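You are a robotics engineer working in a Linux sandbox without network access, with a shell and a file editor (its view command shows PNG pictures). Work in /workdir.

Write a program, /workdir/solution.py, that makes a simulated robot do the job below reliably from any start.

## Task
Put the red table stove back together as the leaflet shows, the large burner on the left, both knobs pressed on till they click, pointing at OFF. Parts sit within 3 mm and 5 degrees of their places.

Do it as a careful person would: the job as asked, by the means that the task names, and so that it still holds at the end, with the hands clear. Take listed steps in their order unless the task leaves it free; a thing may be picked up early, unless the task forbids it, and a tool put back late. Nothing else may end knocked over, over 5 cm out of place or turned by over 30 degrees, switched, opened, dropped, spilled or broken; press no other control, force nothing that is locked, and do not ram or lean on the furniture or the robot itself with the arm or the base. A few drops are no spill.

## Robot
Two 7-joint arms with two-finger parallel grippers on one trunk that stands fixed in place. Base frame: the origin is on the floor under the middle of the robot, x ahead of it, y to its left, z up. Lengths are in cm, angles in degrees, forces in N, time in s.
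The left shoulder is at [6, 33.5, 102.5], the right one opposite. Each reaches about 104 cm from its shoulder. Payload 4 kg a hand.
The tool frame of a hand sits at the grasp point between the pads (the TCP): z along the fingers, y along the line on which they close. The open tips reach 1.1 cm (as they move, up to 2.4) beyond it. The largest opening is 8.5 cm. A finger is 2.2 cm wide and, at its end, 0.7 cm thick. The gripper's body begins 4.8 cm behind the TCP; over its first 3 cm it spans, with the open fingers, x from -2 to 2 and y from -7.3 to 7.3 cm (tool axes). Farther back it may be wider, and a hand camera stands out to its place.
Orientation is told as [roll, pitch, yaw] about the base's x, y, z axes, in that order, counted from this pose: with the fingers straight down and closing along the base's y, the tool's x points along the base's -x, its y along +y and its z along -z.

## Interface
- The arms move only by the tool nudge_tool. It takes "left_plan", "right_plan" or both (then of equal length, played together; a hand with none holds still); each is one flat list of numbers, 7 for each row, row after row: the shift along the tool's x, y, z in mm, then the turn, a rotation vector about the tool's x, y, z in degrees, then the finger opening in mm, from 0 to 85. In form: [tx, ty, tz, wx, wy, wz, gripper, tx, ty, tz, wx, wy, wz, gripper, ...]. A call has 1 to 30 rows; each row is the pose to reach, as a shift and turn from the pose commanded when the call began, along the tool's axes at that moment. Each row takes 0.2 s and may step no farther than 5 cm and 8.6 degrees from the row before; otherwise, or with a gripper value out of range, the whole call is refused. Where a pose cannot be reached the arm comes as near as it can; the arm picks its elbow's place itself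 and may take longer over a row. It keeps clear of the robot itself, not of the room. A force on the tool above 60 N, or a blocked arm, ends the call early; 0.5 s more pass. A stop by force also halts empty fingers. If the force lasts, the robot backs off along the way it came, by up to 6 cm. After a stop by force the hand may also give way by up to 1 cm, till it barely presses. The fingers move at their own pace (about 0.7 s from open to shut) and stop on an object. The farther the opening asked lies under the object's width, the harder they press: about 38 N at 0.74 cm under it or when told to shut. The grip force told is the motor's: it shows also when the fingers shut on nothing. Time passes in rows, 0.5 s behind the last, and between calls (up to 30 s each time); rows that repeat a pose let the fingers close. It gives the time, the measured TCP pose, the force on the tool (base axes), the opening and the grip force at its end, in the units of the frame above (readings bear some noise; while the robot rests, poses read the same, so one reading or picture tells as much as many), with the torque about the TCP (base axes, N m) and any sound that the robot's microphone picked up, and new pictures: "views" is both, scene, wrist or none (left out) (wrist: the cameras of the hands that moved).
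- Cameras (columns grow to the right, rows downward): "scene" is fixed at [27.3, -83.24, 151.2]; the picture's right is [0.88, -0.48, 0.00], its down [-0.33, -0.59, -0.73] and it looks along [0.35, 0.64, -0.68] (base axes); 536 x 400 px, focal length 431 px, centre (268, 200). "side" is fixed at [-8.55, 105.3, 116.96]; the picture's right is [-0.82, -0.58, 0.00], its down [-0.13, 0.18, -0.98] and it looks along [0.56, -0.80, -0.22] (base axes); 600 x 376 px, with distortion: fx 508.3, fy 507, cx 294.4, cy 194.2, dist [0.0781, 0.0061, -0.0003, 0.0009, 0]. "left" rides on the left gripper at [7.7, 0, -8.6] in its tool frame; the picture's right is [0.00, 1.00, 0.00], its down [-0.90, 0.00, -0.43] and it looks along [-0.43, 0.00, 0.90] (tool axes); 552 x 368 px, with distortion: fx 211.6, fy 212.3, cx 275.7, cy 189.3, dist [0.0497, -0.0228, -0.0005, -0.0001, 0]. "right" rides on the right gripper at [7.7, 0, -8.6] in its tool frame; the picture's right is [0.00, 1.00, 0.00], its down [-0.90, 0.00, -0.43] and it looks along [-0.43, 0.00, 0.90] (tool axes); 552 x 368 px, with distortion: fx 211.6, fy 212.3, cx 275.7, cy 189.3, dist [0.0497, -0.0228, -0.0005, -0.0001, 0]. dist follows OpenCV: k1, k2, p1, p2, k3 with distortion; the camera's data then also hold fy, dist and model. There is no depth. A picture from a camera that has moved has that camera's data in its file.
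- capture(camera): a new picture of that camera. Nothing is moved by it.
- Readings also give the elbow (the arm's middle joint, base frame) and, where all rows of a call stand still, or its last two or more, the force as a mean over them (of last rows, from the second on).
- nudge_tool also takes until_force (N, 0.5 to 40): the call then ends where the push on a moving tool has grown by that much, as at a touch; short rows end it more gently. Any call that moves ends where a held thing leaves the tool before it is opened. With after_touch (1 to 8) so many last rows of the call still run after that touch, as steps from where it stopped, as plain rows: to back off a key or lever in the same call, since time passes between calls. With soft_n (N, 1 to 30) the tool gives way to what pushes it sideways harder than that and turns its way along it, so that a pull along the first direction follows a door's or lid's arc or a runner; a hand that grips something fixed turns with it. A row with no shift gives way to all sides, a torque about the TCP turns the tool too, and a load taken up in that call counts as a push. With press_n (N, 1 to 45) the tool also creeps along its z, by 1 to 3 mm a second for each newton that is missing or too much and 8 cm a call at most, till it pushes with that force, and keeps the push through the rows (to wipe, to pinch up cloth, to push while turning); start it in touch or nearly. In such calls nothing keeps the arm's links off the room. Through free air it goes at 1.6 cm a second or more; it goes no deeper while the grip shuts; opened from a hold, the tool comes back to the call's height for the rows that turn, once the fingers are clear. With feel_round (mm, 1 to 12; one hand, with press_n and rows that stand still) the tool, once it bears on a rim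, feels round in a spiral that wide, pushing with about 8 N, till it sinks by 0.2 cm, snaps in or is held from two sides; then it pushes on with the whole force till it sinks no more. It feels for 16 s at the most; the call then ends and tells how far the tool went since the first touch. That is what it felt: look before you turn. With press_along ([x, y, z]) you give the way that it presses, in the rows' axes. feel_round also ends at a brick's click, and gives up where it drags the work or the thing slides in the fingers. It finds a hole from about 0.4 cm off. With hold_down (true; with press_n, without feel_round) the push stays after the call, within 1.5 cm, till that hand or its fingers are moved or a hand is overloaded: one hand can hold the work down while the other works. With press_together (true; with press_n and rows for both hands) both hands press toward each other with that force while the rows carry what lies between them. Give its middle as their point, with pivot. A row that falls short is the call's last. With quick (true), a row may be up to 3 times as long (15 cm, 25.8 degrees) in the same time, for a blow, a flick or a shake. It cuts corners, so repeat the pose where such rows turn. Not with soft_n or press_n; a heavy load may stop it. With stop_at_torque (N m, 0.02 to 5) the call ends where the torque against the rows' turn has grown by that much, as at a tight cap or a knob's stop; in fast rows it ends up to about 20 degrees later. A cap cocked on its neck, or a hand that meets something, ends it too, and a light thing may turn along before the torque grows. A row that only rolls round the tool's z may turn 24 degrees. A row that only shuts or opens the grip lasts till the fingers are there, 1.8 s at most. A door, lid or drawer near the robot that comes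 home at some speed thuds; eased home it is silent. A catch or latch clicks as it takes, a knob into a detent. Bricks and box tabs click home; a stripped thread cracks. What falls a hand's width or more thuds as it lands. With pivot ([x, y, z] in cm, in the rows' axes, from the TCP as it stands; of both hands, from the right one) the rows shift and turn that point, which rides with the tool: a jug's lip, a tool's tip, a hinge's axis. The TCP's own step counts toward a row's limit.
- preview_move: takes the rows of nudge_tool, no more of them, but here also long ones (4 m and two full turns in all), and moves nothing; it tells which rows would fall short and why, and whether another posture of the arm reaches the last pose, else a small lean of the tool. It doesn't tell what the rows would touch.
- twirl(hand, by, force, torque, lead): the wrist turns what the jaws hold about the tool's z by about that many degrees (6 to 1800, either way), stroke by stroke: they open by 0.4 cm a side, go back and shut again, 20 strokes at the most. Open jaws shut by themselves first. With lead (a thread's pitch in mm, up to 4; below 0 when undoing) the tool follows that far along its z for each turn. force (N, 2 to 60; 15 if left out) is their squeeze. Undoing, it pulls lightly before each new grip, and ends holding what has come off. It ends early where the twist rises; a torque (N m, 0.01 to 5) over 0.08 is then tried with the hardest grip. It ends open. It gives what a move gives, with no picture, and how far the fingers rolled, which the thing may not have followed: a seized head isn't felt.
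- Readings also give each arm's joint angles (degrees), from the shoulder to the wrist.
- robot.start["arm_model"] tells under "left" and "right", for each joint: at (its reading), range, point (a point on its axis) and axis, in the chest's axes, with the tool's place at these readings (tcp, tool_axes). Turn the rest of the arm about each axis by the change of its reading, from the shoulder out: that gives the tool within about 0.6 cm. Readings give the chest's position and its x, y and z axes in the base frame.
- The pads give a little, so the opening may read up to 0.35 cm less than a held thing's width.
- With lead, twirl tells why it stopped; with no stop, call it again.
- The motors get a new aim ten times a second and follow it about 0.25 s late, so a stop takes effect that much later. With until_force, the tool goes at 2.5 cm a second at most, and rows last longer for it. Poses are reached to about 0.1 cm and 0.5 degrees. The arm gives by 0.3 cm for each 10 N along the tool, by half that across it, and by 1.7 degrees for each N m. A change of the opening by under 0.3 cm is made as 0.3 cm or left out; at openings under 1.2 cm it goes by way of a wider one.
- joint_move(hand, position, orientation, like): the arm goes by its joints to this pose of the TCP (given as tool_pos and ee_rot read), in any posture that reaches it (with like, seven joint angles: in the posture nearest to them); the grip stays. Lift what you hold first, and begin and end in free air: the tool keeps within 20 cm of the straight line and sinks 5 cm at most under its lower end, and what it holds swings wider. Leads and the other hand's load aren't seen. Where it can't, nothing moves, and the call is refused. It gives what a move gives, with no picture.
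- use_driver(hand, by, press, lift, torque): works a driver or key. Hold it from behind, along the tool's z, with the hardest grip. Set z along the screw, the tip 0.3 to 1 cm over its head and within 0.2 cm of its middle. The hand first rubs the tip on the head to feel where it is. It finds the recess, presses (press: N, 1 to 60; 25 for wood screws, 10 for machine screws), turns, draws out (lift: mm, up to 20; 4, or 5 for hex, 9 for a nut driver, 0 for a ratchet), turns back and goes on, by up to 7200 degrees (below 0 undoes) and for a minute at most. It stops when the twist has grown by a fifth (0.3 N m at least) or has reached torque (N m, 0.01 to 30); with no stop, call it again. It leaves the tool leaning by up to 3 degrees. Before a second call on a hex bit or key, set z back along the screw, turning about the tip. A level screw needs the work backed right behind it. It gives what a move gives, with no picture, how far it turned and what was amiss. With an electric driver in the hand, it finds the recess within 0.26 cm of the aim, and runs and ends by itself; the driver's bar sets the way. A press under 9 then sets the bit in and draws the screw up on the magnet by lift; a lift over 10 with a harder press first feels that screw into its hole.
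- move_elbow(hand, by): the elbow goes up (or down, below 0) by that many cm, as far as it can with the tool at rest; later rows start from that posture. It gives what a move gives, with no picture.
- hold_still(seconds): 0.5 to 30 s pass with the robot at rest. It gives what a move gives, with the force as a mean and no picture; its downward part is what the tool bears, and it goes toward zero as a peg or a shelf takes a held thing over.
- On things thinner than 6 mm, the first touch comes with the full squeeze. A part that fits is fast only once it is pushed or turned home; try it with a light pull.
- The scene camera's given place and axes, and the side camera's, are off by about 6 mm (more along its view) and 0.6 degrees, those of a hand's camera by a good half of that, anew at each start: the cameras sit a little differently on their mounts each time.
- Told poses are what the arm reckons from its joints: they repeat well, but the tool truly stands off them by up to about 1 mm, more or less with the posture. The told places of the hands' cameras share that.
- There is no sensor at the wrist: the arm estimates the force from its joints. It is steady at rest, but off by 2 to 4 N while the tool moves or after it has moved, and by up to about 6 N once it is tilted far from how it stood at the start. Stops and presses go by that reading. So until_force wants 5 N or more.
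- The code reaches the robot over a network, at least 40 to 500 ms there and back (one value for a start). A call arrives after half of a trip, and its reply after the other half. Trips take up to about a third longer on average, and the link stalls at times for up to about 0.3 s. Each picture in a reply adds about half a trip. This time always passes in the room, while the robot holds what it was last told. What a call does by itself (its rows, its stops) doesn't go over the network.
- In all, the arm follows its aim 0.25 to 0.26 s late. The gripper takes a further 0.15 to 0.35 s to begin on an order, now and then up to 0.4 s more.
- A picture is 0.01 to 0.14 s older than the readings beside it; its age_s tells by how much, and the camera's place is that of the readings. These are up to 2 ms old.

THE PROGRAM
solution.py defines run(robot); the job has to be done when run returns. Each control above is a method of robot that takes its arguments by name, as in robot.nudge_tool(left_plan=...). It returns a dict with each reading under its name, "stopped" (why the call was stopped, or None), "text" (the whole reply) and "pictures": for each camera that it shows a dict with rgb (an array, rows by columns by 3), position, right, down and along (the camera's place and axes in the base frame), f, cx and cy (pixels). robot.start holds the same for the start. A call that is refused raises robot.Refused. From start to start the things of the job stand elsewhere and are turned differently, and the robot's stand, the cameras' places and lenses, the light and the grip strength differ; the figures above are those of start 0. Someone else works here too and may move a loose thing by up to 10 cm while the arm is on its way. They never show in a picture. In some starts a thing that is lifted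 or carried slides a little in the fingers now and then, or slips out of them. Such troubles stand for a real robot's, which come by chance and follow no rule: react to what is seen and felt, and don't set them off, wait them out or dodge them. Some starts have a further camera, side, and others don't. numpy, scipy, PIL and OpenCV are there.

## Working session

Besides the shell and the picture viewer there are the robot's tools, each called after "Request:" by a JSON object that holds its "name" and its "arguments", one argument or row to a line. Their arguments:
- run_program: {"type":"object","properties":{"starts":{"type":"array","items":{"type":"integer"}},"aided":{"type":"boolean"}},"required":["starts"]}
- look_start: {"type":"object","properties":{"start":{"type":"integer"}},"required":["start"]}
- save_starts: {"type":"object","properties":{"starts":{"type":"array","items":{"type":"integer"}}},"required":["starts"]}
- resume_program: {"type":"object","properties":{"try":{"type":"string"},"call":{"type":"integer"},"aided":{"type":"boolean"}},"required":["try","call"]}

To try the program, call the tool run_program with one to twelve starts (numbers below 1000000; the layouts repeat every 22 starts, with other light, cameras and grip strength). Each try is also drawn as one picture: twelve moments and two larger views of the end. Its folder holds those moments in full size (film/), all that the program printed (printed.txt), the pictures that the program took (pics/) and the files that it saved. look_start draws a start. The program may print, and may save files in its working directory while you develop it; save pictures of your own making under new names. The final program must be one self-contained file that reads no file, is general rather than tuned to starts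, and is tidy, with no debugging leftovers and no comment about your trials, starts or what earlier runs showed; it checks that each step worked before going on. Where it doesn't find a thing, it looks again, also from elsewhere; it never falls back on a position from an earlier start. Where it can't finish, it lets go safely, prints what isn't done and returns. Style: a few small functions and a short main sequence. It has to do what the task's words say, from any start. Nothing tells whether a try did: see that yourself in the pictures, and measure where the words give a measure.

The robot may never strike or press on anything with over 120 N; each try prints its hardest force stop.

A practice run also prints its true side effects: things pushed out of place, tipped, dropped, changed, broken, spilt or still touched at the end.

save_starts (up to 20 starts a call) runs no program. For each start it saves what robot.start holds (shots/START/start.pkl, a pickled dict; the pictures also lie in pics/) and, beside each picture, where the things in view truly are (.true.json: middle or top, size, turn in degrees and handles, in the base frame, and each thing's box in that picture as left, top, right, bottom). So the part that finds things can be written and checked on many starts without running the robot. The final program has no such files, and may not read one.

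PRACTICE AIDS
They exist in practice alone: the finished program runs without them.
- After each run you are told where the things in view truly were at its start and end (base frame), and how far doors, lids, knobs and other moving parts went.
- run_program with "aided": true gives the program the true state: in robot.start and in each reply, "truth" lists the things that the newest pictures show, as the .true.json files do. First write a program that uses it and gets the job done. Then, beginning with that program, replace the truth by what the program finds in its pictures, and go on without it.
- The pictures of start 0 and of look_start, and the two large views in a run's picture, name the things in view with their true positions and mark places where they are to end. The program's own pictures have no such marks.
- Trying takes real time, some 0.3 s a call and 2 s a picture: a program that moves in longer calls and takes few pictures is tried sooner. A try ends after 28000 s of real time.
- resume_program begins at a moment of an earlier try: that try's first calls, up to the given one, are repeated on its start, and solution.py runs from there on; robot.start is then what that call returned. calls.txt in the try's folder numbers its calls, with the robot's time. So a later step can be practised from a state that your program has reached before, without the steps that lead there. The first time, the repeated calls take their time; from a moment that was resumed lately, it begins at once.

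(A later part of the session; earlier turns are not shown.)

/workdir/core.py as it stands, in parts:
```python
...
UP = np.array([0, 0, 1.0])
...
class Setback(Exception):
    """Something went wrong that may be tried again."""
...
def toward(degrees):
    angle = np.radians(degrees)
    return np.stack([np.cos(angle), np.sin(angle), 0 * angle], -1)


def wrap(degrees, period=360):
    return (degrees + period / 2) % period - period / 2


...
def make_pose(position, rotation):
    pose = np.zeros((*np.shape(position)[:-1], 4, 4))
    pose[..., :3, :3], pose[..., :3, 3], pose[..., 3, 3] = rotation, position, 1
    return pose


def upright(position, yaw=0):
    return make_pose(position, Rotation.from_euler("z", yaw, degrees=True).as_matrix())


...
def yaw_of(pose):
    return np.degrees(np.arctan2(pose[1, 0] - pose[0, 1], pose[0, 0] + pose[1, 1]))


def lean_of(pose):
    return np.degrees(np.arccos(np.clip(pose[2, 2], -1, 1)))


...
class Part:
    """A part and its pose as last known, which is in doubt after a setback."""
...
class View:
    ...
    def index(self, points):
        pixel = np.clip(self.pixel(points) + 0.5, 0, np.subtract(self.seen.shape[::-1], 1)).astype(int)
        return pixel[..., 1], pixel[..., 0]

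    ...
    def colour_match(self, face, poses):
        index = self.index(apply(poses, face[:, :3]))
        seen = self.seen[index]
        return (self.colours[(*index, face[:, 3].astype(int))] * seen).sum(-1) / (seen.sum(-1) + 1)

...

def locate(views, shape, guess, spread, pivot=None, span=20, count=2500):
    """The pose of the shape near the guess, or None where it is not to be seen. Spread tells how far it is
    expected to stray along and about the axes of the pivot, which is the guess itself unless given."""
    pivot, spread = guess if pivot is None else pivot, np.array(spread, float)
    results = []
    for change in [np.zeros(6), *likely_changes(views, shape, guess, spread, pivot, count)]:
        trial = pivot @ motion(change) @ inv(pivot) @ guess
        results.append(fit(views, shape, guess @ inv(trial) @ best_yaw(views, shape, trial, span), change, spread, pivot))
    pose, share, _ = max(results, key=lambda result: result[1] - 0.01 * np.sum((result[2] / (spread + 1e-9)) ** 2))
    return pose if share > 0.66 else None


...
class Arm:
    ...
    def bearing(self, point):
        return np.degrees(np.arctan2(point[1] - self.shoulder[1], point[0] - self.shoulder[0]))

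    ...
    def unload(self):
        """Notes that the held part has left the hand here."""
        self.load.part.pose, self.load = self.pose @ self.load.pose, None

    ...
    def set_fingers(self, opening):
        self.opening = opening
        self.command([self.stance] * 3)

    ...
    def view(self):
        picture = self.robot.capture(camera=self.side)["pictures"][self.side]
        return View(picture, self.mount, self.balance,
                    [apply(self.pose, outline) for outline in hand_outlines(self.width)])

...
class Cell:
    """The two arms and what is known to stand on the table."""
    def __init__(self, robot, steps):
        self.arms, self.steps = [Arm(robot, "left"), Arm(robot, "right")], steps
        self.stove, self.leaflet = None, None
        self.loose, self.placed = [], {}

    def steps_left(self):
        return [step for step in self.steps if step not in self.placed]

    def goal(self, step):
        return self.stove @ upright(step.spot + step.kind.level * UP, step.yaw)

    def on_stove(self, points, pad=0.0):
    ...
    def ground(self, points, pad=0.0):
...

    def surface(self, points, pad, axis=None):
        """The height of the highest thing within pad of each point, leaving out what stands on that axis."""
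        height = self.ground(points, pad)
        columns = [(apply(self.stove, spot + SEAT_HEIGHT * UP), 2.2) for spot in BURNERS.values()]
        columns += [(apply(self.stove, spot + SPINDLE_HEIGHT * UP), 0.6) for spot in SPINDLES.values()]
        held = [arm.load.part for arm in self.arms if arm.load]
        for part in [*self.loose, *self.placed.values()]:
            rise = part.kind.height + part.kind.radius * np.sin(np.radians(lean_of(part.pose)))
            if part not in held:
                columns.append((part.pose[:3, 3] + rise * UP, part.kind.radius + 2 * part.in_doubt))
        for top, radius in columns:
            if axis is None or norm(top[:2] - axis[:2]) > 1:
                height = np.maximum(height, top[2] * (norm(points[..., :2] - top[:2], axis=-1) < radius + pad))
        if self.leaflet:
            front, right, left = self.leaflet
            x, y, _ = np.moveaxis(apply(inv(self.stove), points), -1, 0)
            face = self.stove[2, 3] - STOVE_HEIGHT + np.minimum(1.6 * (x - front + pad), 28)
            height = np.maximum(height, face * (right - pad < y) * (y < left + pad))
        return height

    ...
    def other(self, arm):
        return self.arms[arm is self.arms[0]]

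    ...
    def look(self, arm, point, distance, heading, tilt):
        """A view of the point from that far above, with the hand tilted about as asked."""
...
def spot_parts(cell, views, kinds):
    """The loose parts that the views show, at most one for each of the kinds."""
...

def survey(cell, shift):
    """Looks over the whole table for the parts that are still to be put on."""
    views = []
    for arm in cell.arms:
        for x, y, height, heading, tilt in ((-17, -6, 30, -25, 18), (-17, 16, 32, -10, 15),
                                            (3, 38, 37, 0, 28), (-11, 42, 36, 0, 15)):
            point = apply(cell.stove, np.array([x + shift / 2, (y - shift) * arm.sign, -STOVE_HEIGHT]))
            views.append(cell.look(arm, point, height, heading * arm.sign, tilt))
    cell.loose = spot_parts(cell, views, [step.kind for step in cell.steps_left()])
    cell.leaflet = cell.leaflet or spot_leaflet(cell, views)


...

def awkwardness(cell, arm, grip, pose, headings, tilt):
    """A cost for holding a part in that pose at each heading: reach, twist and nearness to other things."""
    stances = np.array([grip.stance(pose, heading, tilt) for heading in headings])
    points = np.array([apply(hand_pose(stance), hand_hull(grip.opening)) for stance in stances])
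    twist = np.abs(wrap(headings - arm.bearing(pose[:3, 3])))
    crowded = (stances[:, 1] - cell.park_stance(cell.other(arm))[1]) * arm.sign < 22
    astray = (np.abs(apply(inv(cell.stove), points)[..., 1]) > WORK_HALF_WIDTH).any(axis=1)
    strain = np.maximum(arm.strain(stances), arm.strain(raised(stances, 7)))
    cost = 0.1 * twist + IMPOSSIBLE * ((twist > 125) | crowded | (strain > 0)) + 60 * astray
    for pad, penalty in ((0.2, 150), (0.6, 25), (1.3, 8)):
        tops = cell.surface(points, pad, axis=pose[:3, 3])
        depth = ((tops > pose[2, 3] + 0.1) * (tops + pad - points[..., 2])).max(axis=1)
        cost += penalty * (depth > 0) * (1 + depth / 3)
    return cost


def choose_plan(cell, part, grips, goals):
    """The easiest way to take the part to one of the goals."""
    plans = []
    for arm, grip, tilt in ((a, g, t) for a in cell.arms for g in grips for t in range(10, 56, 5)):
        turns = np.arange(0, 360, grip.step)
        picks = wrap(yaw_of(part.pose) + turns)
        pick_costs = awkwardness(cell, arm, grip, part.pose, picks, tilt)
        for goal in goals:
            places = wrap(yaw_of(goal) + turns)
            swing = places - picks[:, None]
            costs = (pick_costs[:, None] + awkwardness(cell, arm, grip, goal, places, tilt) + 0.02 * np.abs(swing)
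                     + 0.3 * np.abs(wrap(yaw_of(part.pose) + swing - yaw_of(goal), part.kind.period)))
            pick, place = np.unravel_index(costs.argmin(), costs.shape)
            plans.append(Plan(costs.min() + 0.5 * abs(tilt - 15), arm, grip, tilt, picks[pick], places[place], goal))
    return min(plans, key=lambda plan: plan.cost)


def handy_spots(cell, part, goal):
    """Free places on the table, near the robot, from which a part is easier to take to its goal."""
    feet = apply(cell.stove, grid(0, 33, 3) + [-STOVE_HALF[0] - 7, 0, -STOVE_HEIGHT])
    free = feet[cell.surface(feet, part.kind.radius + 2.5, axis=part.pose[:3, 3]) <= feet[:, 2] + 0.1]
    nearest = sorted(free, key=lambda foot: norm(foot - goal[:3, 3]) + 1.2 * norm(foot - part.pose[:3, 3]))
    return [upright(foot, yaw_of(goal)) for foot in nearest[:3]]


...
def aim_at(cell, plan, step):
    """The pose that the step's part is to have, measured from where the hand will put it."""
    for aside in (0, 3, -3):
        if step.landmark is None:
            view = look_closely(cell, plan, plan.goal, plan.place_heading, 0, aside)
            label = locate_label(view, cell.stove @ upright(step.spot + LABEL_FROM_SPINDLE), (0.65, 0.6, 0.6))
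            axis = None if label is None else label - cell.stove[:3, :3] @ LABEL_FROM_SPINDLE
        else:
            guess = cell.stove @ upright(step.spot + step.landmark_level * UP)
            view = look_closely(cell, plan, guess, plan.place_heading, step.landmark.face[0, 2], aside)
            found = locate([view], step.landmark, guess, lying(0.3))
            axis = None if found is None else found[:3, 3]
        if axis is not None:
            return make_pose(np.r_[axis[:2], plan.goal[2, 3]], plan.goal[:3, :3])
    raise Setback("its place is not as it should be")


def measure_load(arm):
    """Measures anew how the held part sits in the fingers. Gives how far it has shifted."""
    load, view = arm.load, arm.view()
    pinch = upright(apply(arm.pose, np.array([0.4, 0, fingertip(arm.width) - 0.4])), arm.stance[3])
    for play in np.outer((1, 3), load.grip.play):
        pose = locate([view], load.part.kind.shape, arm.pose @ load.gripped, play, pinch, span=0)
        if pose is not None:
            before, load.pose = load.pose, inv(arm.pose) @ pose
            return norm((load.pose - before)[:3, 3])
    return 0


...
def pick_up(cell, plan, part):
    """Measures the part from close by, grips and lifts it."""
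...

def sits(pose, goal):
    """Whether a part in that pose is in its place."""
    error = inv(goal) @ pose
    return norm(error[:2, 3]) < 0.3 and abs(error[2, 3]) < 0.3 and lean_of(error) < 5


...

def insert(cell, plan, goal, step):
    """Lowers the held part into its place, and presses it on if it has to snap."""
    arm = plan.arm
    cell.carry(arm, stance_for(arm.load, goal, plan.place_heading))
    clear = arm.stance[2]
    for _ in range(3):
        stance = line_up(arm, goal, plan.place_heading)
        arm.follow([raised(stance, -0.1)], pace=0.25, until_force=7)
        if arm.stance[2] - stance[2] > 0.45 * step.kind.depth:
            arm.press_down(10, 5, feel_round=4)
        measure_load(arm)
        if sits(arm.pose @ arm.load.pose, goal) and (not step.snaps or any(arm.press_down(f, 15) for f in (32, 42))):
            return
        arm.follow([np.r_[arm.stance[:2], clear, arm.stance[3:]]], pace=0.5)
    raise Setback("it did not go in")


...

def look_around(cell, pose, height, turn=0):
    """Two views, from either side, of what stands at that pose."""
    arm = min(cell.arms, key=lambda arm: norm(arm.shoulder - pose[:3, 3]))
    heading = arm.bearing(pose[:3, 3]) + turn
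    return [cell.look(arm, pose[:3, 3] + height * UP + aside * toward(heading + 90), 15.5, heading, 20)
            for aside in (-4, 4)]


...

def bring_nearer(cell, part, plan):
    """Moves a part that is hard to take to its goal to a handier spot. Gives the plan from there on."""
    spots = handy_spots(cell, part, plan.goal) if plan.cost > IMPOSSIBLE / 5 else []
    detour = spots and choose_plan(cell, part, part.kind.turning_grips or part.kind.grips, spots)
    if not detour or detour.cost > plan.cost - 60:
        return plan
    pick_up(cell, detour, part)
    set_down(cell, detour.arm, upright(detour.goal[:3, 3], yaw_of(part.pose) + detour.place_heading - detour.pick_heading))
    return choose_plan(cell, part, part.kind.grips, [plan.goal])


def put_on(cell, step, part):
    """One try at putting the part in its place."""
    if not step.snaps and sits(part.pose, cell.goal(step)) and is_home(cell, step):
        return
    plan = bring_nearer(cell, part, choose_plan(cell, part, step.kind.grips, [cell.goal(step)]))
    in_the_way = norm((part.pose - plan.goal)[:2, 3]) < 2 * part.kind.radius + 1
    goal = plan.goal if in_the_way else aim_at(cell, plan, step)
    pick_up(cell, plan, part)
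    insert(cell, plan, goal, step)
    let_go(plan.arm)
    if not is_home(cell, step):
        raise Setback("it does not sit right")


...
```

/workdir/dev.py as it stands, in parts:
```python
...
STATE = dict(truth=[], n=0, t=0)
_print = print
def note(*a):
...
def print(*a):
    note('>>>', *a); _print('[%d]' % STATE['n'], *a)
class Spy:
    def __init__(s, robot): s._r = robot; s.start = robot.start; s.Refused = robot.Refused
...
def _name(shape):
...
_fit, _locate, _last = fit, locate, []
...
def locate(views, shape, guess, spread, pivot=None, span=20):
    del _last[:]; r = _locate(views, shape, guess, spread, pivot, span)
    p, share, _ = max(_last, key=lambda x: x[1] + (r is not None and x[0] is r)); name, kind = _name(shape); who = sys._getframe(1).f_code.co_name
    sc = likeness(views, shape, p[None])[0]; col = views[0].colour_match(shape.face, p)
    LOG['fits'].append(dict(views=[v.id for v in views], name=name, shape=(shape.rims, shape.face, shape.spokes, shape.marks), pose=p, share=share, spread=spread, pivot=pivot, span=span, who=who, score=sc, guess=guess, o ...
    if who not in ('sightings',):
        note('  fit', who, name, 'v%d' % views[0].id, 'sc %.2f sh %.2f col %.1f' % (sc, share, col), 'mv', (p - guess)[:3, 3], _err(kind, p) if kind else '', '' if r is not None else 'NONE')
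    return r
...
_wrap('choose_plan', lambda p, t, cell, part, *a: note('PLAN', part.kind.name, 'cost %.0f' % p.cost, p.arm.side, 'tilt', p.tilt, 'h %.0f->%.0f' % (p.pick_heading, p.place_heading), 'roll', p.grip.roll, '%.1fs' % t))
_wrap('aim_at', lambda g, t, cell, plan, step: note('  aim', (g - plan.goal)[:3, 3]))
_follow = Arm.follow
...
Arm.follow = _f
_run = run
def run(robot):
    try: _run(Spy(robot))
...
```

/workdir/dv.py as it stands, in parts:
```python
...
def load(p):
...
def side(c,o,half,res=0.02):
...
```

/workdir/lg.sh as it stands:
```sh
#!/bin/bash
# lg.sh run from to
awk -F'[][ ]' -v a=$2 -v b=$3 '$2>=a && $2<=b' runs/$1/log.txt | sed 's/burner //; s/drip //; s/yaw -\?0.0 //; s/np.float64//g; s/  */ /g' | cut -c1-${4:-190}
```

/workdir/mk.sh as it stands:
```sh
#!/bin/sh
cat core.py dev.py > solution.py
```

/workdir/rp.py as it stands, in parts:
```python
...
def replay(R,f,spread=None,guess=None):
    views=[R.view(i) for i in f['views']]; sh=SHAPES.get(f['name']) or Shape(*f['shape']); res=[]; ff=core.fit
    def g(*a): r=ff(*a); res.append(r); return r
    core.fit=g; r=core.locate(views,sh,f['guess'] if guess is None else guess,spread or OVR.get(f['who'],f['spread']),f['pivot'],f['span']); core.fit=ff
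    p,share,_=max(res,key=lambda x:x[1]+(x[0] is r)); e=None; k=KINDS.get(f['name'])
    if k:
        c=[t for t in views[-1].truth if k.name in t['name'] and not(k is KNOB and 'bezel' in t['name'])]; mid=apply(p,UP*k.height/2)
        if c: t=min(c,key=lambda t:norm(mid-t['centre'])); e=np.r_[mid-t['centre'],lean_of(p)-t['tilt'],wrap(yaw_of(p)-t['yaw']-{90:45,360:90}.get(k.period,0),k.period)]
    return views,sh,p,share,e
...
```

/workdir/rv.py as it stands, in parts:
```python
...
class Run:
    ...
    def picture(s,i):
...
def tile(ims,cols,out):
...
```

```bash
cd /workdir && python3 - <<'EOF'
s=open('core.py').read()
def rep(a,b):
    global s
    assert s.count(a)>=1,a
    s=s.replace(a,b)
rep('''def locate(views, shape, guess, spread, pivot=None, span=20, count=2500):''','''def locate(views, shape, guess, spread, pivot=None, span=20, count=2500, colour=0.45):''')
rep('''    pose, share, _ = max(results, key=lambda result: result[1] - 0.01 * np.sum((result[2] / (spread + 1e-9)) ** 2))
    return pose if share > 0.66 else None
''','''    good = [(share - 0.01 * np.sum((change / (spread + 1e-9)) ** 2), pose) for pose, share, change in results
            if share > 0.66 and max(view.colour_match(shape.face, pose) for view in views) >= colour]
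    return max(good, key=lambda result: result[0])[1] if good else None
''')
rep('arm.pose @ load.gripped, play, pinch, span=0)','arm.pose @ load.gripped, play, pinch, span=0, colour=0)')
rep('''        self.loose, self.placed = [], {}

''','''        self.loose, self.placed, self.aims = [], {}, {}
        self.surveys = 0

''')
rep('''        return self.stove @ upright(step.spot + step.kind.level * UP, step.yaw)
''','''        """The pose that the step's part is to have."""
        return self.aims.get(step, self.stove @ upright(step.spot + step.kind.level * UP, step.yaw))
''')
rep('''    """The pose that the step's part is to have, measured from where the hand will put it."""''','''    """Measures the step's goal from where the hand will put the part."""''')
rep('''            return make_pose(np.r_[axis[:2], plan.goal[2, 3]], plan.goal[:3, :3])
''','''            cell.aims[step] = make_pose(np.r_[axis[:2], plan.goal[2, 3]], plan.goal[:3, :3])
            return
''')
rep('''    in_the_way = norm((part.pose - plan.goal)[:2, 3]) < 2 * part.kind.radius + 1
    goal = plan.goal if in_the_way else aim_at(cell, plan, step)
    pick_up(cell, plan, part)
    insert(cell, plan, goal, step)
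''','''    if norm((part.pose - plan.goal)[:2, 3]) > 2 * part.kind.radius + 2:
        aim_at(cell, plan, step)
    pick_up(cell, plan, part)
    insert(cell, plan, step)
''')
rep('''def insert(cell, plan, goal, step):
    """Lowers the held part into its place, and presses it on if it has to snap."""
    arm = plan.arm
''','''def insert(cell, plan, step):
    """Lowers the held part into its place, and presses it on if it has to snap."""
    arm, goal = plan.arm, cell.goal(step)
''')
rep('''def sits(pose, goal):''','''def sits(pose, goal, slack=0.3):''')
rep('return norm(error[:2, 3]) < 0.3 and','return norm(error[:2, 3]) < slack and')
old=s[s.index('def look_around('):s.index('def bring_nearer(')]
new='''def look_around(cell, point, distance, turn):
    """Two views of a point, one from either side."""
    arm = min(cell.arms, key=lambda arm: norm(arm.shoulder - point))
    heading = arm.bearing(point) + turn * arm.sign
    return [cell.look(arm, point + side * distance / 4 * toward(heading + 90), distance, heading, 20) for side in (-1, 1)]


def is_home(cell, step):
    """Whether the step's part is seen sitting in its place."""
    goal = cell.goal(step)
    for turn in (0, 40):
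        views = look_around(cell, goal[:3, 3] + step.kind.height * UP, 15.5, turn)
        pose = locate(views, step.kind.shape, goal, (0.15, 0.15, 0.02, 0.3, 0.3, 5))
        if pose is not None and sits(pose, goal, 0.4) and abs(wrap(yaw_of(pose) - yaw_of(goal), step.kind.period)) < 4.5:
            return True
    return False


def search(cell, part, turn):
    """Looks for a part within a few centimetres of where it was, however it leans."""
    foot, kind = part.pose[:3, 3], part.kind
    low, high = cell.ground(foot, -1), min(cell.surface(foot, kind.radius + 1, but=part), foot[2] + 0.3)
    guess = upright(np.r_[foot[:2], (2 * low + high) / 3])
    views = look_around(cell, guess[:3, 3] + kind.height * UP, 17 + kind.radius, turn)
    pose = locate(views, kind.shape, guess, (1.5, 1.5, 0.1 + abs(high - low) / 2, 10, 10, 8), span=180, count=20000)
    twins = [other for other in cell.parts() if other.kind is kind and other is not part]
    if pose is not None and all(norm((pose - twin.pose)[:3, 3]) > 1.5 for twin in twins):
        part.pose, part.in_doubt = pose, False


def find(cell, step, count):
    """The loose part for this step. One that is in doubt is looked for again, first where it was."""
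    def choice():
        return max((part for part in cell.loose if part.kind is step.kind), default=None,
                   key=lambda part: (part.in_doubt, part.pose[1, 3] * step.spot[1]))

    if choice() and choice().in_doubt:
        search(cell, choice(), 40 * (count % 3 - 1))
    if not choice() or choice().in_doubt:
        survey(cell)
    if not choice() or choice().in_doubt:
        raise Setback("it was not found")
    return choice()


'''
s=s.replace(old,new)
rep('''    def surface(self, points, pad, axis=None):
        """The height of the highest thing within pad of each point, leaving out what stands on that axis."""''',
'''    def parts(self):
        """The parts that are not in a hand."""
        held = [arm.load.part for arm in self.arms if arm.load]
        return [part for part in [*self.loose, *self.placed.values()] if part not in held]

    def surface(self, points, pad, but=None, axis=None):
        """The height of the highest thing within pad of each point, but for that part and what stands on that axis."""''')
rep('''        held = [arm.load.part for arm in self.arms if arm.load]
        for part in [*self.loose, *self.placed.values()]:
            rise = part.kind.height + part.kind.radius * np.sin(np.radians(lean_of(part.pose)))
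            if part not in held:
''','''        for part in self.parts():
            rise = part.kind.height + part.kind.radius * np.sin(np.radians(lean_of(part.pose)))
            if part is not but:
''')
rep('''def survey(cell, shift):
    """Looks over the whole table for the parts that are still to be put on."""
    views = []
''','''def survey(cell):
    """Looks over the whole table, each time from other places, for the parts that are still to be put on."""
    views, shift = [], (0, 5, -4)[cell.surveys % 3]
    cell.surveys += 1
''')
rep('''    cell.loose = spot_parts(cell, views, [step.kind for step in cell.steps_left()])
''','''    kinds = [step.kind for step in cell.steps_left()]
    found = spot_parts(cell, views, kinds)
    for part in sorted(cell.loose, key=lambda part: not part.in_doubt):
        if [other.kind for other in found].count(part.kind) < kinds.count(part.kind):
            found.append(Part(part.kind, part.pose, in_doubt=True))
    cell.loose = found
''')
open('core.py','w').write(s)

d=open('dev.py').read()
a=d.index('def locate(views'); b=d.index("    sc = likeness")
d=d[:a]+'''def locate(views, shape, guess, spread, pivot=None, span=20, **kw):
    del _last[:]; r = _locate(views, shape, guess, spread, pivot, span, **kw)
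    p, share, _ = max(_last, key=lambda x: x[1] + (r is not None and x[0] is r)); name, kind = _name(shape); who = sys._getframe(1).f_code.co_name.replace('measure_load', 'in_hand')
'''+d[b:]
d=d.replace("pivot=pivot, span=span, who=who","pivot=pivot, span=span, kw=kw, who=who")
d=d.replace("note('  aim', (g - plan.goal)[:3, 3])","note('  aim', (cell.goal(step) - plan.goal)[:3, 3])")
d=d.replace("_run = run\n",'''DROP = dict(on=__DROP__, armed=None, rng=np.random.default_rng(__SEED__), done=set())
def _drop(arm):
    part = arm.load.part; grip = arm.load.grip; DROP['armed'] = None; DROP['done'].add(DROP['step']); arm.unload(); arm.set_fingers(grip.opening)
    note('DROP', part.kind.name, part.pose[:3, 3]); raise Setback('test drop')
_put_on, _line_up, _carry = put_on, line_up, Cell.carry
def put_on(cell, step, part):
    DROP['step'] = step
    if DROP['on'] and step not in DROP['done'] and not DROP['armed']:
        DROP['rng'] = np.random.default_rng([__SEED__, len(DROP['done']), int(abs(part.pose[0, 3]))]); DROP['armed'] = DROP['rng'].choice(['carry', 'carry', 'carry', 'hover'])
    return _put_on(cell, step, part)
def line_up(arm, goal, heading):
    r = _line_up(arm, goal, heading)
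    if DROP['armed'] == 'hover': _drop(arm)
    return r
def _f2(s, stances, pace=4.0, **o):
    if DROP['armed'] == 'carry' and sys._getframe(1).f_code.co_name == 'carry':
        path = np.array([s.stance, *stances]); m = np.r_[0, np.cumsum(norm(np.diff(path[:, :3], axis=0), axis=1) + 1e-6)]
        cut = np.linspace(0, DROP['rng'].random() ** .6 * m[-1], 60)[1:]
        _follow(s, list(np.transpose([np.interp(cut, m, c) for c in path.T])), pace); _drop(s)
    r = _follow(s, stances, pace, **o); e = s.stance - stances[-1]
    if (o and r) or norm(e[:3]) > .4 or norm(e[3:]) > 1.5: note('  follow', sys._getframe(1).f_code.co_name, o, 'off', e, 'F', s.reading[s.side + '_contact_force'], 'w', s.width)
    return r
Arm.follow = _f2
_run = run
''')
d=d.replace("note('>>>', *a); _print('[%d]' % STATE['n'], *a)","note('>>>', *a)\n    if 'test drop' not in a[0]: _print('[%d]' % STATE['n'], *a)")
open('dev.py','w').write(d)
open('mk.sh','w').write('''#!/bin/bash
# mk.sh [drop 0/1] [seed]
cd /workdir; (cat core.py; sed "s/__DROP__/${1:-0}/g; s/__SEED__/${2:-0}/g" dev.py) > solution.py; python3 -c "import solution"
''')
r=open('rp.py').read().replace("f['pivot'],f['span'])","f['pivot'],f['span'],**f.get('kw',{}))")
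open('rp.py','w').write(r)
EOF
sed -i 's/cell.surface(feet, part.kind.radius + 2.5, axis=part.pose\[:3, 3\])/cell.surface(feet, part.kind.radius + 2.5, but=part)/' core.py; ./mk.sh 1 0; grep -n "axis=p" core.py
```

```text
891:        tops = cell.surface(points, pad, axis=pose[:3, 3])
```

```bash
cd /workdir && python3 - <<'EOF'
s=open('core.py').read()
s=s.replace("def awkwardness(cell, arm, grip, pose, headings, tilt):\n    \"\"\"A cost for holding a part in that pose","def awkwardness(cell, arm, grip, part, pose, headings, tilt):\n    \"\"\"A cost for holding the part in that pose")
s=s.replace("tops = cell.surface(points, pad, axis=pose[:3, 3])","tops = cell.surface(points, pad, but=part, axis=pose[:3, 3])")
s=s.replace("awkwardness(cell, arm, grip, part.pose, picks, tilt)","awkwardness(cell, arm, grip, part, part.pose, picks, tilt)")
s=s.replace("awkwardness(cell, arm, grip, goal, places, tilt)","awkwardness(cell, arm, grip, part, goal, places, tilt)")
open('core.py','w').write(s)
EOF
./mk.sh 1 0
```

```text
(no output)
```

Request:
{"name": "run_program", "arguments": {
  "starts": [8,3],
  "aided": true
}}

```text
start 8: the program ran to its end; ended at 511 s after 271 calls; force stops 0; side effects: none; picture: runs/017_start8/film.png
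truly, at the start (base frame, cm): large drip ring middle [67.9, 31.8, 74.6], turned -130.0 degrees; large burner cup middle [60.3, 4.7, 75.4], turned -142.0 degrees; large burner crown middle [59.8, -27.6, 74.8], turned -27.0 degrees; large burner cap middle [59.8, -12.6, 74.6], turned -91.0 degrees; large pan support middle [86.9, 16.3, 76.7], turned 74.0 degrees; stove knob bezel middle [71.6, 10.2, 74.4], turned -91.0 degrees; small drip ring middle [59.5, -52.9, 74.6], turned 29.0 degrees; small burner cup middle [61.9, -39.0, 75.4], turned 68.0 degrees; small burner crown middle [60.7, -3.4, 74.8], turned -91.0 degrees; small burner cap middle [60.6, -19.5, 74.6], turned -77.0 degrees; small pan support middle [87.8, -51.1, 76.7], turned 9.0 degrees; stove knob bezel middle [77.0, -44.6, 74.4], turned 11.0 degrees; black stove knob middle [73.2, 18.1, 75.2], turned -108.0 degrees; black stove knob middle [75.3, -52.3, 75.2], turned 5.0 degrees; red table stove middle [79.0, -15.0, 77.9], turned -90.0 degrees
truly, at the end (base frame, cm): large drip ring middle [81.4, -5.6, 81.7], turned -136.0 degrees; large burner cup middle [60.3, 4.7, 75.4], turned -142.0 degrees; large burner crown middle [59.8, -27.6, 74.8], turned -27.0 degrees; large burner cap middle [59.8, -12.6, 74.6], turned -91.0 degrees; large pan support middle [86.9, 16.3, 76.7], turned 74.0 degrees; stove knob bezel middle [71.6, 10.2, 74.4], turned -91.0 degrees; small drip ring middle [59.5, -52.9, 74.6], turned 29.0 degrees; small burner cup middle [61.9, -39.0, 75.4], turned 68.0 degrees; small burner crown middle [60.7, -3.4, 74.8], turned -91.0 degrees; small burner cap middle [60.6, -19.5, 74.6], turned -77.0 degrees; small pan support middle [87.8, -51.1, 76.7], turned 9.0 degrees;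 stove knob bezel middle [77.0, -44.6, 74.4], turned 11.0 degrees; black stove knob middle [73.2, 18.1, 75.2], turned -108.0 degrees; black stove knob middle [75.3, -52.3, 75.2], turned 5.0 degrees
[94] large drip ring: it slipped out of the fingers; looking again
[129] large drip ring: it did not go in; looking again
[170] large drip ring: it did not go in; looking again
[213] large drip ring: it did not go in; looking again
[257] large drip ring: it did not go in; looking again
[265] Stopping: the large drip ring could not be put on
[271] Not done: large drip ring, small drip ring, large burner cup, small burner cup, large burner crown, small burner crown, large burner cap, small burner cap, large pan support, small pan support, left bezel, right bezel, left knob, right knob

start 3: the program ran to its end; ended at 900 s after 491 calls; force stops 0; side effects: none; picture: runs/017_start3/film.png
truly, at the start (base frame, cm): large drip ring middle [61.4, 40.6, 74.6], turned -15.0 degrees; large burner cup middle [66.5, 25.6, 75.4], turned -144.0 degrees; large burner crown middle [57.7, -20.6, 74.8], turned -87.0 degrees; large burner cap middle [75.4, 23.2, 74.6], turned 172.0 degrees; large pan support middle [93.3, 22.5, 76.7], turned 51.0 degrees; stove knob bezel middle [64.8, 15.5, 74.4], turned -163.0 degrees; small drip ring middle [57.9, -51.3, 74.6], turned 17.0 degrees; small burner cup middle [55.4, -30.7, 75.4], turned 39.0 degrees; small burner crown middle [56.4, 0.6, 74.8], turned -90.0 degrees; small burner cap middle [57.4, -8.8, 74.6], turned -114.0 degrees; small pan support middle [77.9, -44.2, 76.7], turned 25.0 degrees; stove knob bezel middle [62.1, -39.7, 74.4], turned -76.0 degrees; black stove knob middle [76.2, 38.4,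 75.2], turned -16.0 degrees; black stove knob middle [69.1, -63.0, 75.2], turned -66.0 degrees; red table stove middle [74.0, -10.0, 77.9], turned -90.0 degrees
truly, at the end (base frame, cm): large drip ring middle [76.9, 0.6, 80.6], turned -49.0 degrees; large burner cup middle [76.8, 0.4, 81.6], turned -145.0 degrees; large burner crown middle [76.7, 0.3, 83.1], turned -84.0 degrees; large burner cap middle [76.6, 0.3, 84.0], turned -172.0 degrees; large pan support middle [78.4, 15.0, 79.8], turned 14.0 degrees; stove knob bezel middle [64.8, 15.5, 74.4], turned -163.0 degrees; small drip ring middle [76.9, -20.6, 80.6], turned 49.0 degrees; small burner cup middle [76.8, -20.5, 81.6], turned 56.0 degrees; small burner crown middle [76.8, -20.5, 83.1], turned -105.0 degrees; small burner cap middle [76.8, -20.5, 84.0], turned -108.0 degrees; small pan support middle [77.9, -44.2, 76.7], turned 25.0 degrees; stove knob bezel middle [62.1, -39.7, 74.4], turned -76.0 degrees; black stove knob middle [76.2, 38.4, 75.2], turned -16.0 degrees; black stove knob middle [69.1, -63.0, 75.2], turned -66.0 degrees
[75] large drip ring: it slipped out of the fingers; looking again
[169] small burner cup: it slipped out of the fingers; looking again
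[401] large pan support: it is not where it was; looking again
[422] large pan support: it was not found; looking again
[444] large pan support: it was not found; looking again
[469] large pan support: it is not where it was; looking again
[490] large pan support: it was not found; looking again
[490] Stopping: the large pan support could not be put on
[491] Not done: large pan support, small pan support, left bezel, right bezel, left knob, right knob
```

```bash
cd /workdir; ./lg.sh 017_start8 45 135 200
```

```text
[46 93s] survey 20.9s ((20.5), (-19.0), (22.5)) 14 []
[46 93s] PLAN large ring cost 12 left tilt 30 h 30->-30 roll 18 2.3s
[49 122s] fit aim_at large seat v23 sc 0.74 sh 1.00 col 0.9 mv [0.01 0.17 0. ] 
[49 122s] aim [0.01 0.17 0. ]
[51 125s] fit pick_up large ring v24 sc 0.54 sh 0.89 col 1.0 mv [-0.06 -0.07 0. ] err [-0.02 -0.04 0.01] lean 0.0/0 
[53 130s] text {'hand': 'left', 'by': 20} ['ELBOW']
[57 136s] fit in_hand large ring v25 sc 0.67 sh 0.95 col 0.9 mv [0.21 0.15 0.05] err [ 0.03 -0.03 -0.08] lean 0.7/1 
[59 142s] DROP large ring [63.73 14.94 79.93]
[59 142s] >>> large ring: test drop; looking again
[65 149s] fit search large ring v26 sc 0.74 sh 1.00 col 1.0 mv [ 0.01 0.1 -0.13] err [0.04 0.04 0.14] lean 0.3/0 
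[65 149s] PLAN large ring cost 12 left tilt 30 h -45->-15 roll -18 4.9s
[67 163s] fit aim_at large seat v28 sc 0.75 sh 1.00 col 0.9 mv [-0.01 0.17 0. ] 
[67 163s] aim [-0.02 -0.01 0. ]
[69 170s] text {'hand': 'left', 'by': 20} ['ELBOW']
[70 170s] fit pick_up large ring v29 sc 0.78 sh 1.00 col 1.0 mv [-0.07 -0.02 0. ] err [-0.03 0.03 0.14] lean 0.3/0 
[77 181s] fit in_hand large ring v30 sc 0.51 sh 0.90 col 0.9 mv [-0.08 0.35 -0.56] err [0.12 0.21 0.17] lean 4.7/5 
[79 186s] fit in_hand large ring v31 sc 0.52 sh 0.90 col 0.9 mv [-0.45 0.53 -1.24] err [0.13 0.41 0.33] lean 6.7/8 
[82 190s] fit in_hand large ring v32 sc 0.57 sh 0.94 col 0.9 mv [-0.52 0.43 -1.39] err [0.14 0.41 0.25] lean 0.5/2 
[83 190s] fit in_hand large ring v33 sc 0.56 sh 0.94 col 0.9 mv [-0.52 0.43 -1.4 ] err [0.13 0.41 0.25] lean 0.4/2 
[85 194s] fit in_hand large ring v34 sc 0.52 sh 0.94 col 0.9 mv [-0.79 0.4 0.67] err [0.12 0.37 0.22] lean 17.7/17 
[87 197s] fit in_hand large ring v35 sc 0.54 sh 0.87 col 0.9 mv [-0.85 0.58 -1.23] err [0.07 0.53 0.27] lean 0.7/1 
[89 199s] fit in_hand large ring v36 sc 0.53 sh 0.93 col 0.9 mv [-0.82 0.57 -1.25] err [0.16 0.49 0.28] lean 0.0/1 
[91 202s] fit in_hand large ring v37 sc 0.54 sh 0.93 col 0.9 mv [-1.13 0.65 1.21] err [0.15 0.39 0.25] lean 21.9/22 
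[93 205s] fit in_hand large ring v38 sc 0.46 sh 0.93 col 0.9 mv [-0.92 0.9 -2.04] err [0.23 0.59 0.4 ] lean 7.8/9 
[94 207s] text {} ['stopped in row 6 (left hand): the held thing left the tool; the commanded pose is now the measu']
[94 207s] >>> large ring: it slipped out of the fingers; looking again
[101 220s] fit search large ring v39 sc 0.67 sh 0.92 col 1.0 mv [-0.41 -1.7 0.75] err [ 0.13 -0.07 0.12] lean 9.6/11 
[101 220s] PLAN large ring cost 5 right tilt 20 h 15->-0 roll 18 4.8s
[103 232s] fit pick_up large ring v41 sc 0.68 sh 0.99 col 1.0 mv [-0.02 0. -0. ] err [ 0.11 -0.07 0.11] lean 9.6/11 
[110 244s] fit in_hand large ring v42 sc 0.66 sh 0.94 col 0.9 mv [-0.38 -0.23 -0.58] err [ 0.18 -0.34 -0.02] lean 8.6/8 
[112 247s] fit in_hand large ring v43 sc 0.65 sh 0.96 col 0.9 mv [-0.5 -0.17 -0.53] err [ 0.08 -0.31 -0. ] lean 0.3/1 
[114 249s] fit in_hand large ring v44 sc 0.62 sh 0.93 col 0.9 mv [-0.5 -0.17 -0.57] err [ 0.15 -0.37 0. ] lean 0.4/1 
[116 252s] fit in_hand large ring v45 sc 0.70 sh 0.92 col 0.9 mv [-0.7 -0.08 1.1 ] err [ 0.15 -0.29 -0.09] lean 14.2/16 
[118 255s] fit in_hand large ring v46 sc 0.67 sh 0.96 col 0.9 mv [-0.6 -0.16 -0.35] err [ 0.14 -0.38 -0.03] lean 2.1/4 
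[120 257s] fit in_hand large ring v47 sc 0.64 sh 0.91 col 0.9 mv [-0.6 -0.17 -0.39] err [ 0.12 -0.41 0.01] lean 0.6/2 
[121 260s] follow insert {'until_force': 7} off [ 0.13 -0.23 0.33 -0.26 -0. 0.31] F [1.7, -1.8, 2.1] w 0.4
[122 260s] fit in_hand large ring v48 sc 0.63 sh 0.92 col 0.9 mv [-0.79 -0.1 1.28] err [ 0.1 -0.32 0.03] lean 16.0/16 
[123 263s] follow insert {} off [-0.15 0.27 -0.34 0.15 -0.24 -0.16] F [1.0, 1.8, -0.5] w 0.36
[124 263s] fit in_hand large ring v49 sc 0.69 sh 0.94 col 0.9 mv [-0.67 -0.16 -0.3 ] err [ 0.13 -0.36 -0.04] lean 1.2/3 
[126 265s] fit in_hand large ring v50 sc 0.66 sh 0.91 col 0.9 mv [-0.66 -0.17 -0.34] err [ 0.15 -0.4 0.06] lean 0.6/1 
[128 268s] fit in_hand large ring v51 sc 0.68 sh 0.90 col 0.9 mv [-0.84 -0.08 1.29] err [ 0.13 -0.23 -0.06] lean 14.0/16 
[129 271s] >>> large ring: it did not go in; looking again
```

```bash
cd /workdir && ./lg.sh 017_start3 45 500 190 | grep -E "DROP|search|>>>|survey|NONE|is_home|PLAN"
```

```text
[48 95s] survey 21.9s ((18.0), (-26.0), (15.5)) 14 []
[48 95s] PLAN large ring cost 4 left tilt 15 h 0->-45 roll 18 2.3s
[60 143s] DROP large ring [69. 5.78 82.47]
[60 143s] >>> large ring: test drop; looking again
[66 150s] fit search large ring v26 sc 0.73 sh 0.99 col 1.0 mv [ 0.08 -0.08 -0.46] err [-0.02 0. 0.01] lean 0.4/0 
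[66 150s] PLAN large ring cost 2 left tilt 15 h -16->-15 roll -18 2.0s
[75 170s] >>> large ring: it slipped out of the fingers; looking again
[81 178s] fit search large ring v30 sc 0.71 sh 0.99 col 1.0 mv [-3.12 2.13 -0.41] err [0. 0.01 0.06] lean 0.8/0 
[81 178s] PLAN large ring cost 2 left tilt 15 h -15->-15 roll -18 2.2s
[102 213s] fit is_home large ring v37 sc 0.58 sh 0.92 col 1.0 mv [-0.02 -0.03 0.02] err [-0.06 -0.02 0.02] lean 0.1/0 
[102 213s] PLAN small ring cost 1 right tilt 15 h -15->15 roll 18 2.0s
[123 253s] DROP small ring [ 76.72 -20.54 81.8 ]
[123 253s] >>> small ring: test drop; looking again
[129 260s] fit search small ring v44 sc 0.71 sh 0.95 col 1.0 mv [ 0.13 0.01 -0.37] err [-0.04 0.05 0.1 ] lean 0.9/0 
[133 268s] fit is_home small ring v46 sc 0.66 sh 0.96 col 1.0 mv [ 0.1 -0.06 0.01] err [-0.06 0.03 0.02] lean 0.0/0 
[133 268s] PLAN large cup cost 4 left tilt 20 h -15->-30 roll 0 1.6s
[145 295s] DROP large cup [76.51 1.27 82.51]
[145 295s] >>> large cup: test drop; looking again
[151 302s] fit search large cup v51 sc 0.58 sh 0.97 col 1.0 mv [ 0.12 -0.83 -0.4 ] err [-0.1 0.01 -0.13] lean 2.8/0 
[155 309s] fit is_home large cup v53 sc 0.52 sh 0.92 col 1.0 mv [ 0. -0.09 -0. ] err [-0.06 0.01 0. ] lean 0.0/0 
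[155 309s] PLAN small cup cost 1 right tilt 15 h 0->15 roll 0 1.4s
[169 334s] >>> small cup: it slipped out of the fingers; looking again
[175 342s] fit search small cup v58 sc 0.76 sh 1.00 col 1.0 mv [-0.63 -0.02 -0.04] err [-0.01 0.06 -0.04] lean 1.5/0 
[175 342s] PLAN small cup cost 1 right tilt 15 h 0->15 roll 0 2.1s
[193 376s] DROP small cup [ 76.79 -20.5 81.78]
[193 376s] >>> small cup: test drop; looking again
[199 384s] fit search small cup v65 sc 0.64 sh 0.98 col 1.0 mv [-0.03 0.07 -0.41] err [-0.03 0.05 -0.13] lean 0.8/0 
[203 392s] fit is_home small cup v67 sc 0.55 sh 0.90 col 1.0 mv [-0.01 0.07 -0. ] err [-0.03 0.04 0. ] lean 0.0/0 
[203 392s] PLAN large crown cost 5 right tilt 20 h 0->30 roll 0 1.9s
[216 417s] DROP large crown [72.6 -6.43 83.89]
[216 417s] >>> large crown: test drop; looking again
[222 424s] fit search large crown v72 sc 0.51 sh 0.86 col 0.9 mv [-0.29 -0.32 -0.22] err [-0.03 0.06 -0.07] lean 6.5/8 
[222 424s] PLAN large crown cost 7 right tilt 20 h 60->30 roll 0 1.1s
[244 462s] fit is_home large crown v80 sc 0.52 sh 0.86 col 1.0 mv [-0.04 0.05 0. ] err [0.01 0.06 0.06] lean 0.0/0 
[244 462s] PLAN small crown cost 1 right tilt 15 h 30->15 roll 0 1.0s
[261 493s] DROP small crown [ 76.78 -20.53 83.39]
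[261 493s] >>> small crown: test drop; looking again
[267 500s] fit search small crown v87 sc 0.49 sh 0.81 col 1.0 mv [0.01 0.03 1.24] err [-0.01 -0.01 -0.01] lean 0.3/0 
[271 506s] fit is_home small crown v89 sc 0.52 sh 0.84 col 1.0 mv [-0. -0.02 0. ] err [-0.02 -0.02 0.06] lean 0.0/0 
[271 506s] PLAN large cap cost 4 left tilt 20 h -15->-30 roll 0 1.1s
[283 532s] DROP large cap [75.17 4.78 85.11]
[283 532s] >>> large cap: test drop; looking again
[289 539s] fit search large cap v94 sc 0.58 sh 0.96 col 0.9 mv [-2.34 3.54 -1.23] err [-0.01 0.02 -0.1 ] lean 10.0/11 
[289 539s] PLAN large cap cost 8 left tilt 20 h -60->-30 roll 0 1.0s
[323 600s] fit is_home large cap v104 sc 0.58 sh 0.92 col 1.0 mv [-0.13 -0.15 0. ] err [-0. -0.01 0.01] lean 0.0/0 
[323 600s] PLAN small cap cost 2 right tilt 15 h 15->15 roll 0 1.0s
[336 627s] DROP small cap [ 67.7 -19.82 82.23]
[336 627s] >>> small cap: test drop; looking again
[342 634s] fit search small cap v109 sc 0.62 sh 1.00 col 0.8 mv [ 0.11 -0.68 -0.36] err [-0.05 0.05 0.04] lean 5.5/0 
[342 634s] PLAN small cap cost 1 right tilt 15 h 15->15 roll 0 1.0s
[363 664s] fit is_home small cap v117 sc 0.46 sh 0.92 col 0.8 mv [0.06 0.07 0. ] err [0.04 0.08 0.01] lean 0.0/0 
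[363 664s] PLAN large pan support cost 9 left tilt 25 h 6->-45 roll 0 0.5s
[375 689s] DROP large pan support [79.12 14.92 82.36]
[375 689s] >>> large pan support: test drop; looking again
[381 696s] fit search large pan support v122 sc 0.28 sh 0.57 col 0.4 mv [-0.75 -2.21 1.06] err [ 0.21 -2.72 0.37] yaw 15.8 lean 10.1/40 NONE
[398 724s] survey 6.8s ((18.0), (-26.0), (15.5)) 6 [('large pan support', [78.7, 12.3, 74.0], 'err [ 0.33 -2.73 -3.05] yaw 32.0 lean 0.0/40')]
[398 724s] PLAN large pan support cost 338 left tilt 15 h 1->-45 roll 0 0.2s
[401 735s] fit pick_up large pan support v132 sc 0.16 sh 0.41 col 0.7 mv [ 0.06 -0.03 0. ] err [ 0.39 -2.76 -3.05] yaw 13.4 lean 0.0/40 NONE
[401 735s] >>> large pan support: it is not where it was; looking again
[405 740s] fit search large pan support v133 sc 0.18 sh 0.48 col 0.4 mv [-0.73 0.14 0.03] err [-0.74 -2.3 -2.95] yaw -19.8 lean 9.2/40 NONE
[422 766s] survey 7.1s ((18.0), (-26.0), (15.5)) 6 [('large pan support', [78.7, 12.3, 74.0], 'err [ 0.33 -2.73 -3.05] yaw 32.0 lean 0.0/40')]
[422 766s] >>> large pan support: it was not found; looking again
[427 780s] fit search large pan support v143 sc 0.19 sh 0.48 col 0.4 mv [-1.06 0.31 0.03] err [-1.03 -1.74 -3.01] yaw -22.4 lean 15.6/40 NONE
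[444 806s] survey 7.1s ((18.0), (-26.0), (15.5)) 6 [('large pan support', [78.7, 12.3, 74.0], 'err [ 0.33 -2.73 -3.05] yaw 32.0 lean 0.0/40')]
[444 806s] >>> large pan support: it was not found; looking again
[449 820s] fit search large pan support v153 sc 0.19 sh 0.50 col 0.5 mv [-0.08 -0.07 0.06] err [ 0.32 -2.86 -2.89] yaw 13.7 lean 1.9/40 NONE
[466 847s] survey 7.4s ((18.0), (-26.0), (15.5)) 6 [('large pan support', [78.8, 12.3, 74.0], 'err [ 0.43 -2.73 -3.05] yaw 33.0 lean 0.0/40')]
[466 847s] PLAN large pan support cost 338 left tilt 15 h 2->-45 roll 0 0.2s
[469 859s] fit pick_up large pan support v163 sc 0.16 sh 0.38 col 0.8 mv [ 0.38 -0.02 0. ] err [ 0.81 -2.75 -3.05] yaw 17.7 lean 0.0/40 NONE
[469 859s] >>> large pan support: it is not where it was; looking again
[473 864s] fit search large pan support v164 sc 0.16 sh 0.50 col 0.4 mv [-0.9 -0.01 0.09] err [-0.94 -2.69 -2.9 ] yaw -36.2 lean 10.0/40 NONE
[490 890s] survey 8.0s ((18.0), (-26.0), (15.5)) 6 [('large pan support', [78.8, 12.3, 74.0], 'err [ 0.43 -2.73 -3.05] yaw 33.0 lean 0.0/40')]
[490 890s] >>> large pan support: it was not found; looking again
[490 890s] >>> Stopping: the large pan support could not be put on
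[491 900s] >>> Not done: large pan support, small pan support, left bezel, right bezel, left knob, right knob
```

```bash
cd /workdir && ./lg.sh 017_start3 66 76 170; ./lg.sh 017_start3 160 170 170; ./lg.sh 017_start8 130 265 170 | grep -E "search|pick_up|PLAN|>>>" ; python3 - <<'EOF'
from rv import *
R=Run('017_start3')
tile([R.picture(i)['rgb'] for i in (122,123,132,133)],2,'tmp/a.png')
EOF
```

```text
[66 150s] fit search large ring v26 sc 0.73 sh 0.99 col 1.0 mv [ 0.08 -0.08 -0.46] err [-0.02 0. 0.01] lean 0.4/0 
[66 150s] PLAN large ring cost 2 left tilt 15 h -16->-15 roll -18 2.0s
[68 159s] fit pick_up large ring v28 sc 0.71 sh 0.98 col 1.0 mv [-0.04 -0.01 0. ] err [-0.06 -0. 0.01] lean 0.4/0 
[74 169s] fit in_hand large ring v29 sc 0.66 sh 0.97 col 0.9 mv [ 0.07 0.03 -0.16] err [-0.01 -0.02 -0.13] lean 1.5/0 
[75 170s] text {} ['stopped in row 5 (left hand): the held thing left the tool; the commanded pose is now the measu']
[75 170s] >>> large ring: it slipped out of the fingers; looking again
[160 320s] fit pick_up small cup v56 sc 0.77 sh 1.00 col 1.0 mv [ 0.03 -0.1 0. ] err [ 0.03 -0.01 0. ] lean 0.0/0 
[168 332s] fit in_hand small cup v57 sc 0.59 sh 0.95 col 0.9 mv [-0.02 -0.05 -0.03] err [-0.05 0.02 -0.04] lean 0.4/0 
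[169 334s] text {} ['stopped in row 6 (right hand): the held thing left the tool; the commanded pose is now the meas']
[169 334s] >>> small cup: it slipped out of the fingers; looking again
[142 294s] fit search large ring v52 sc 0.69 sh 0.95 col 1.0 mv [0.09 0.2 0.72] err [ 0.1 -0.07 0.09] lean 9.7/11 
[142 294s] PLAN large ring cost 5 right tilt 20 h 15->-0 roll 18 3.2s
[144 304s] fit pick_up large ring v54 sc 0.69 sh 0.99 col 1.0 mv [ 0. -0.01 -0. ] err [ 0.1 -0.08 0.09] lean 9.7/11 
[170 343s] >>> large ring: it did not go in; looking again
[183 364s] fit search large ring v65 sc 0.68 sh 0.93 col 1.0 mv [0.02 0.16 0.73] err [ 0.13 -0.03 0.1 ] lean 9.7/11 
[183 364s] PLAN large ring cost 5 right tilt 20 h 15->-0 roll 18 2.1s
[185 371s] fit pick_up large ring v67 sc 0.69 sh 0.98 col 1.0 mv [ 0.01 -0.02 -0. ] err [ 0.14 -0.05 0.09] lean 9.7/11 
[213 414s] >>> large ring: it did not go in; looking again
[226 435s] fit search large ring v78 sc 0.68 sh 0.95 col 1.0 mv [0.05 0.18 0.74] err [ 0.09 -0.07 0.11] lean 9.8/11 
[226 435s] PLAN large ring cost 5 right tilt 20 h 15->-0 roll 18 2.0s
[228 443s] fit pick_up large ring v80 sc 0.69 sh 0.95 col 1.0 mv [-0.02 -0.03 -0.01] err [ 0.07 -0.1 0.1 ] lean 9.8/11 
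[257 483s] >>> large ring: it did not go in; looking again
[265 498s] >>> Stopping: the large ring could not be put on
```

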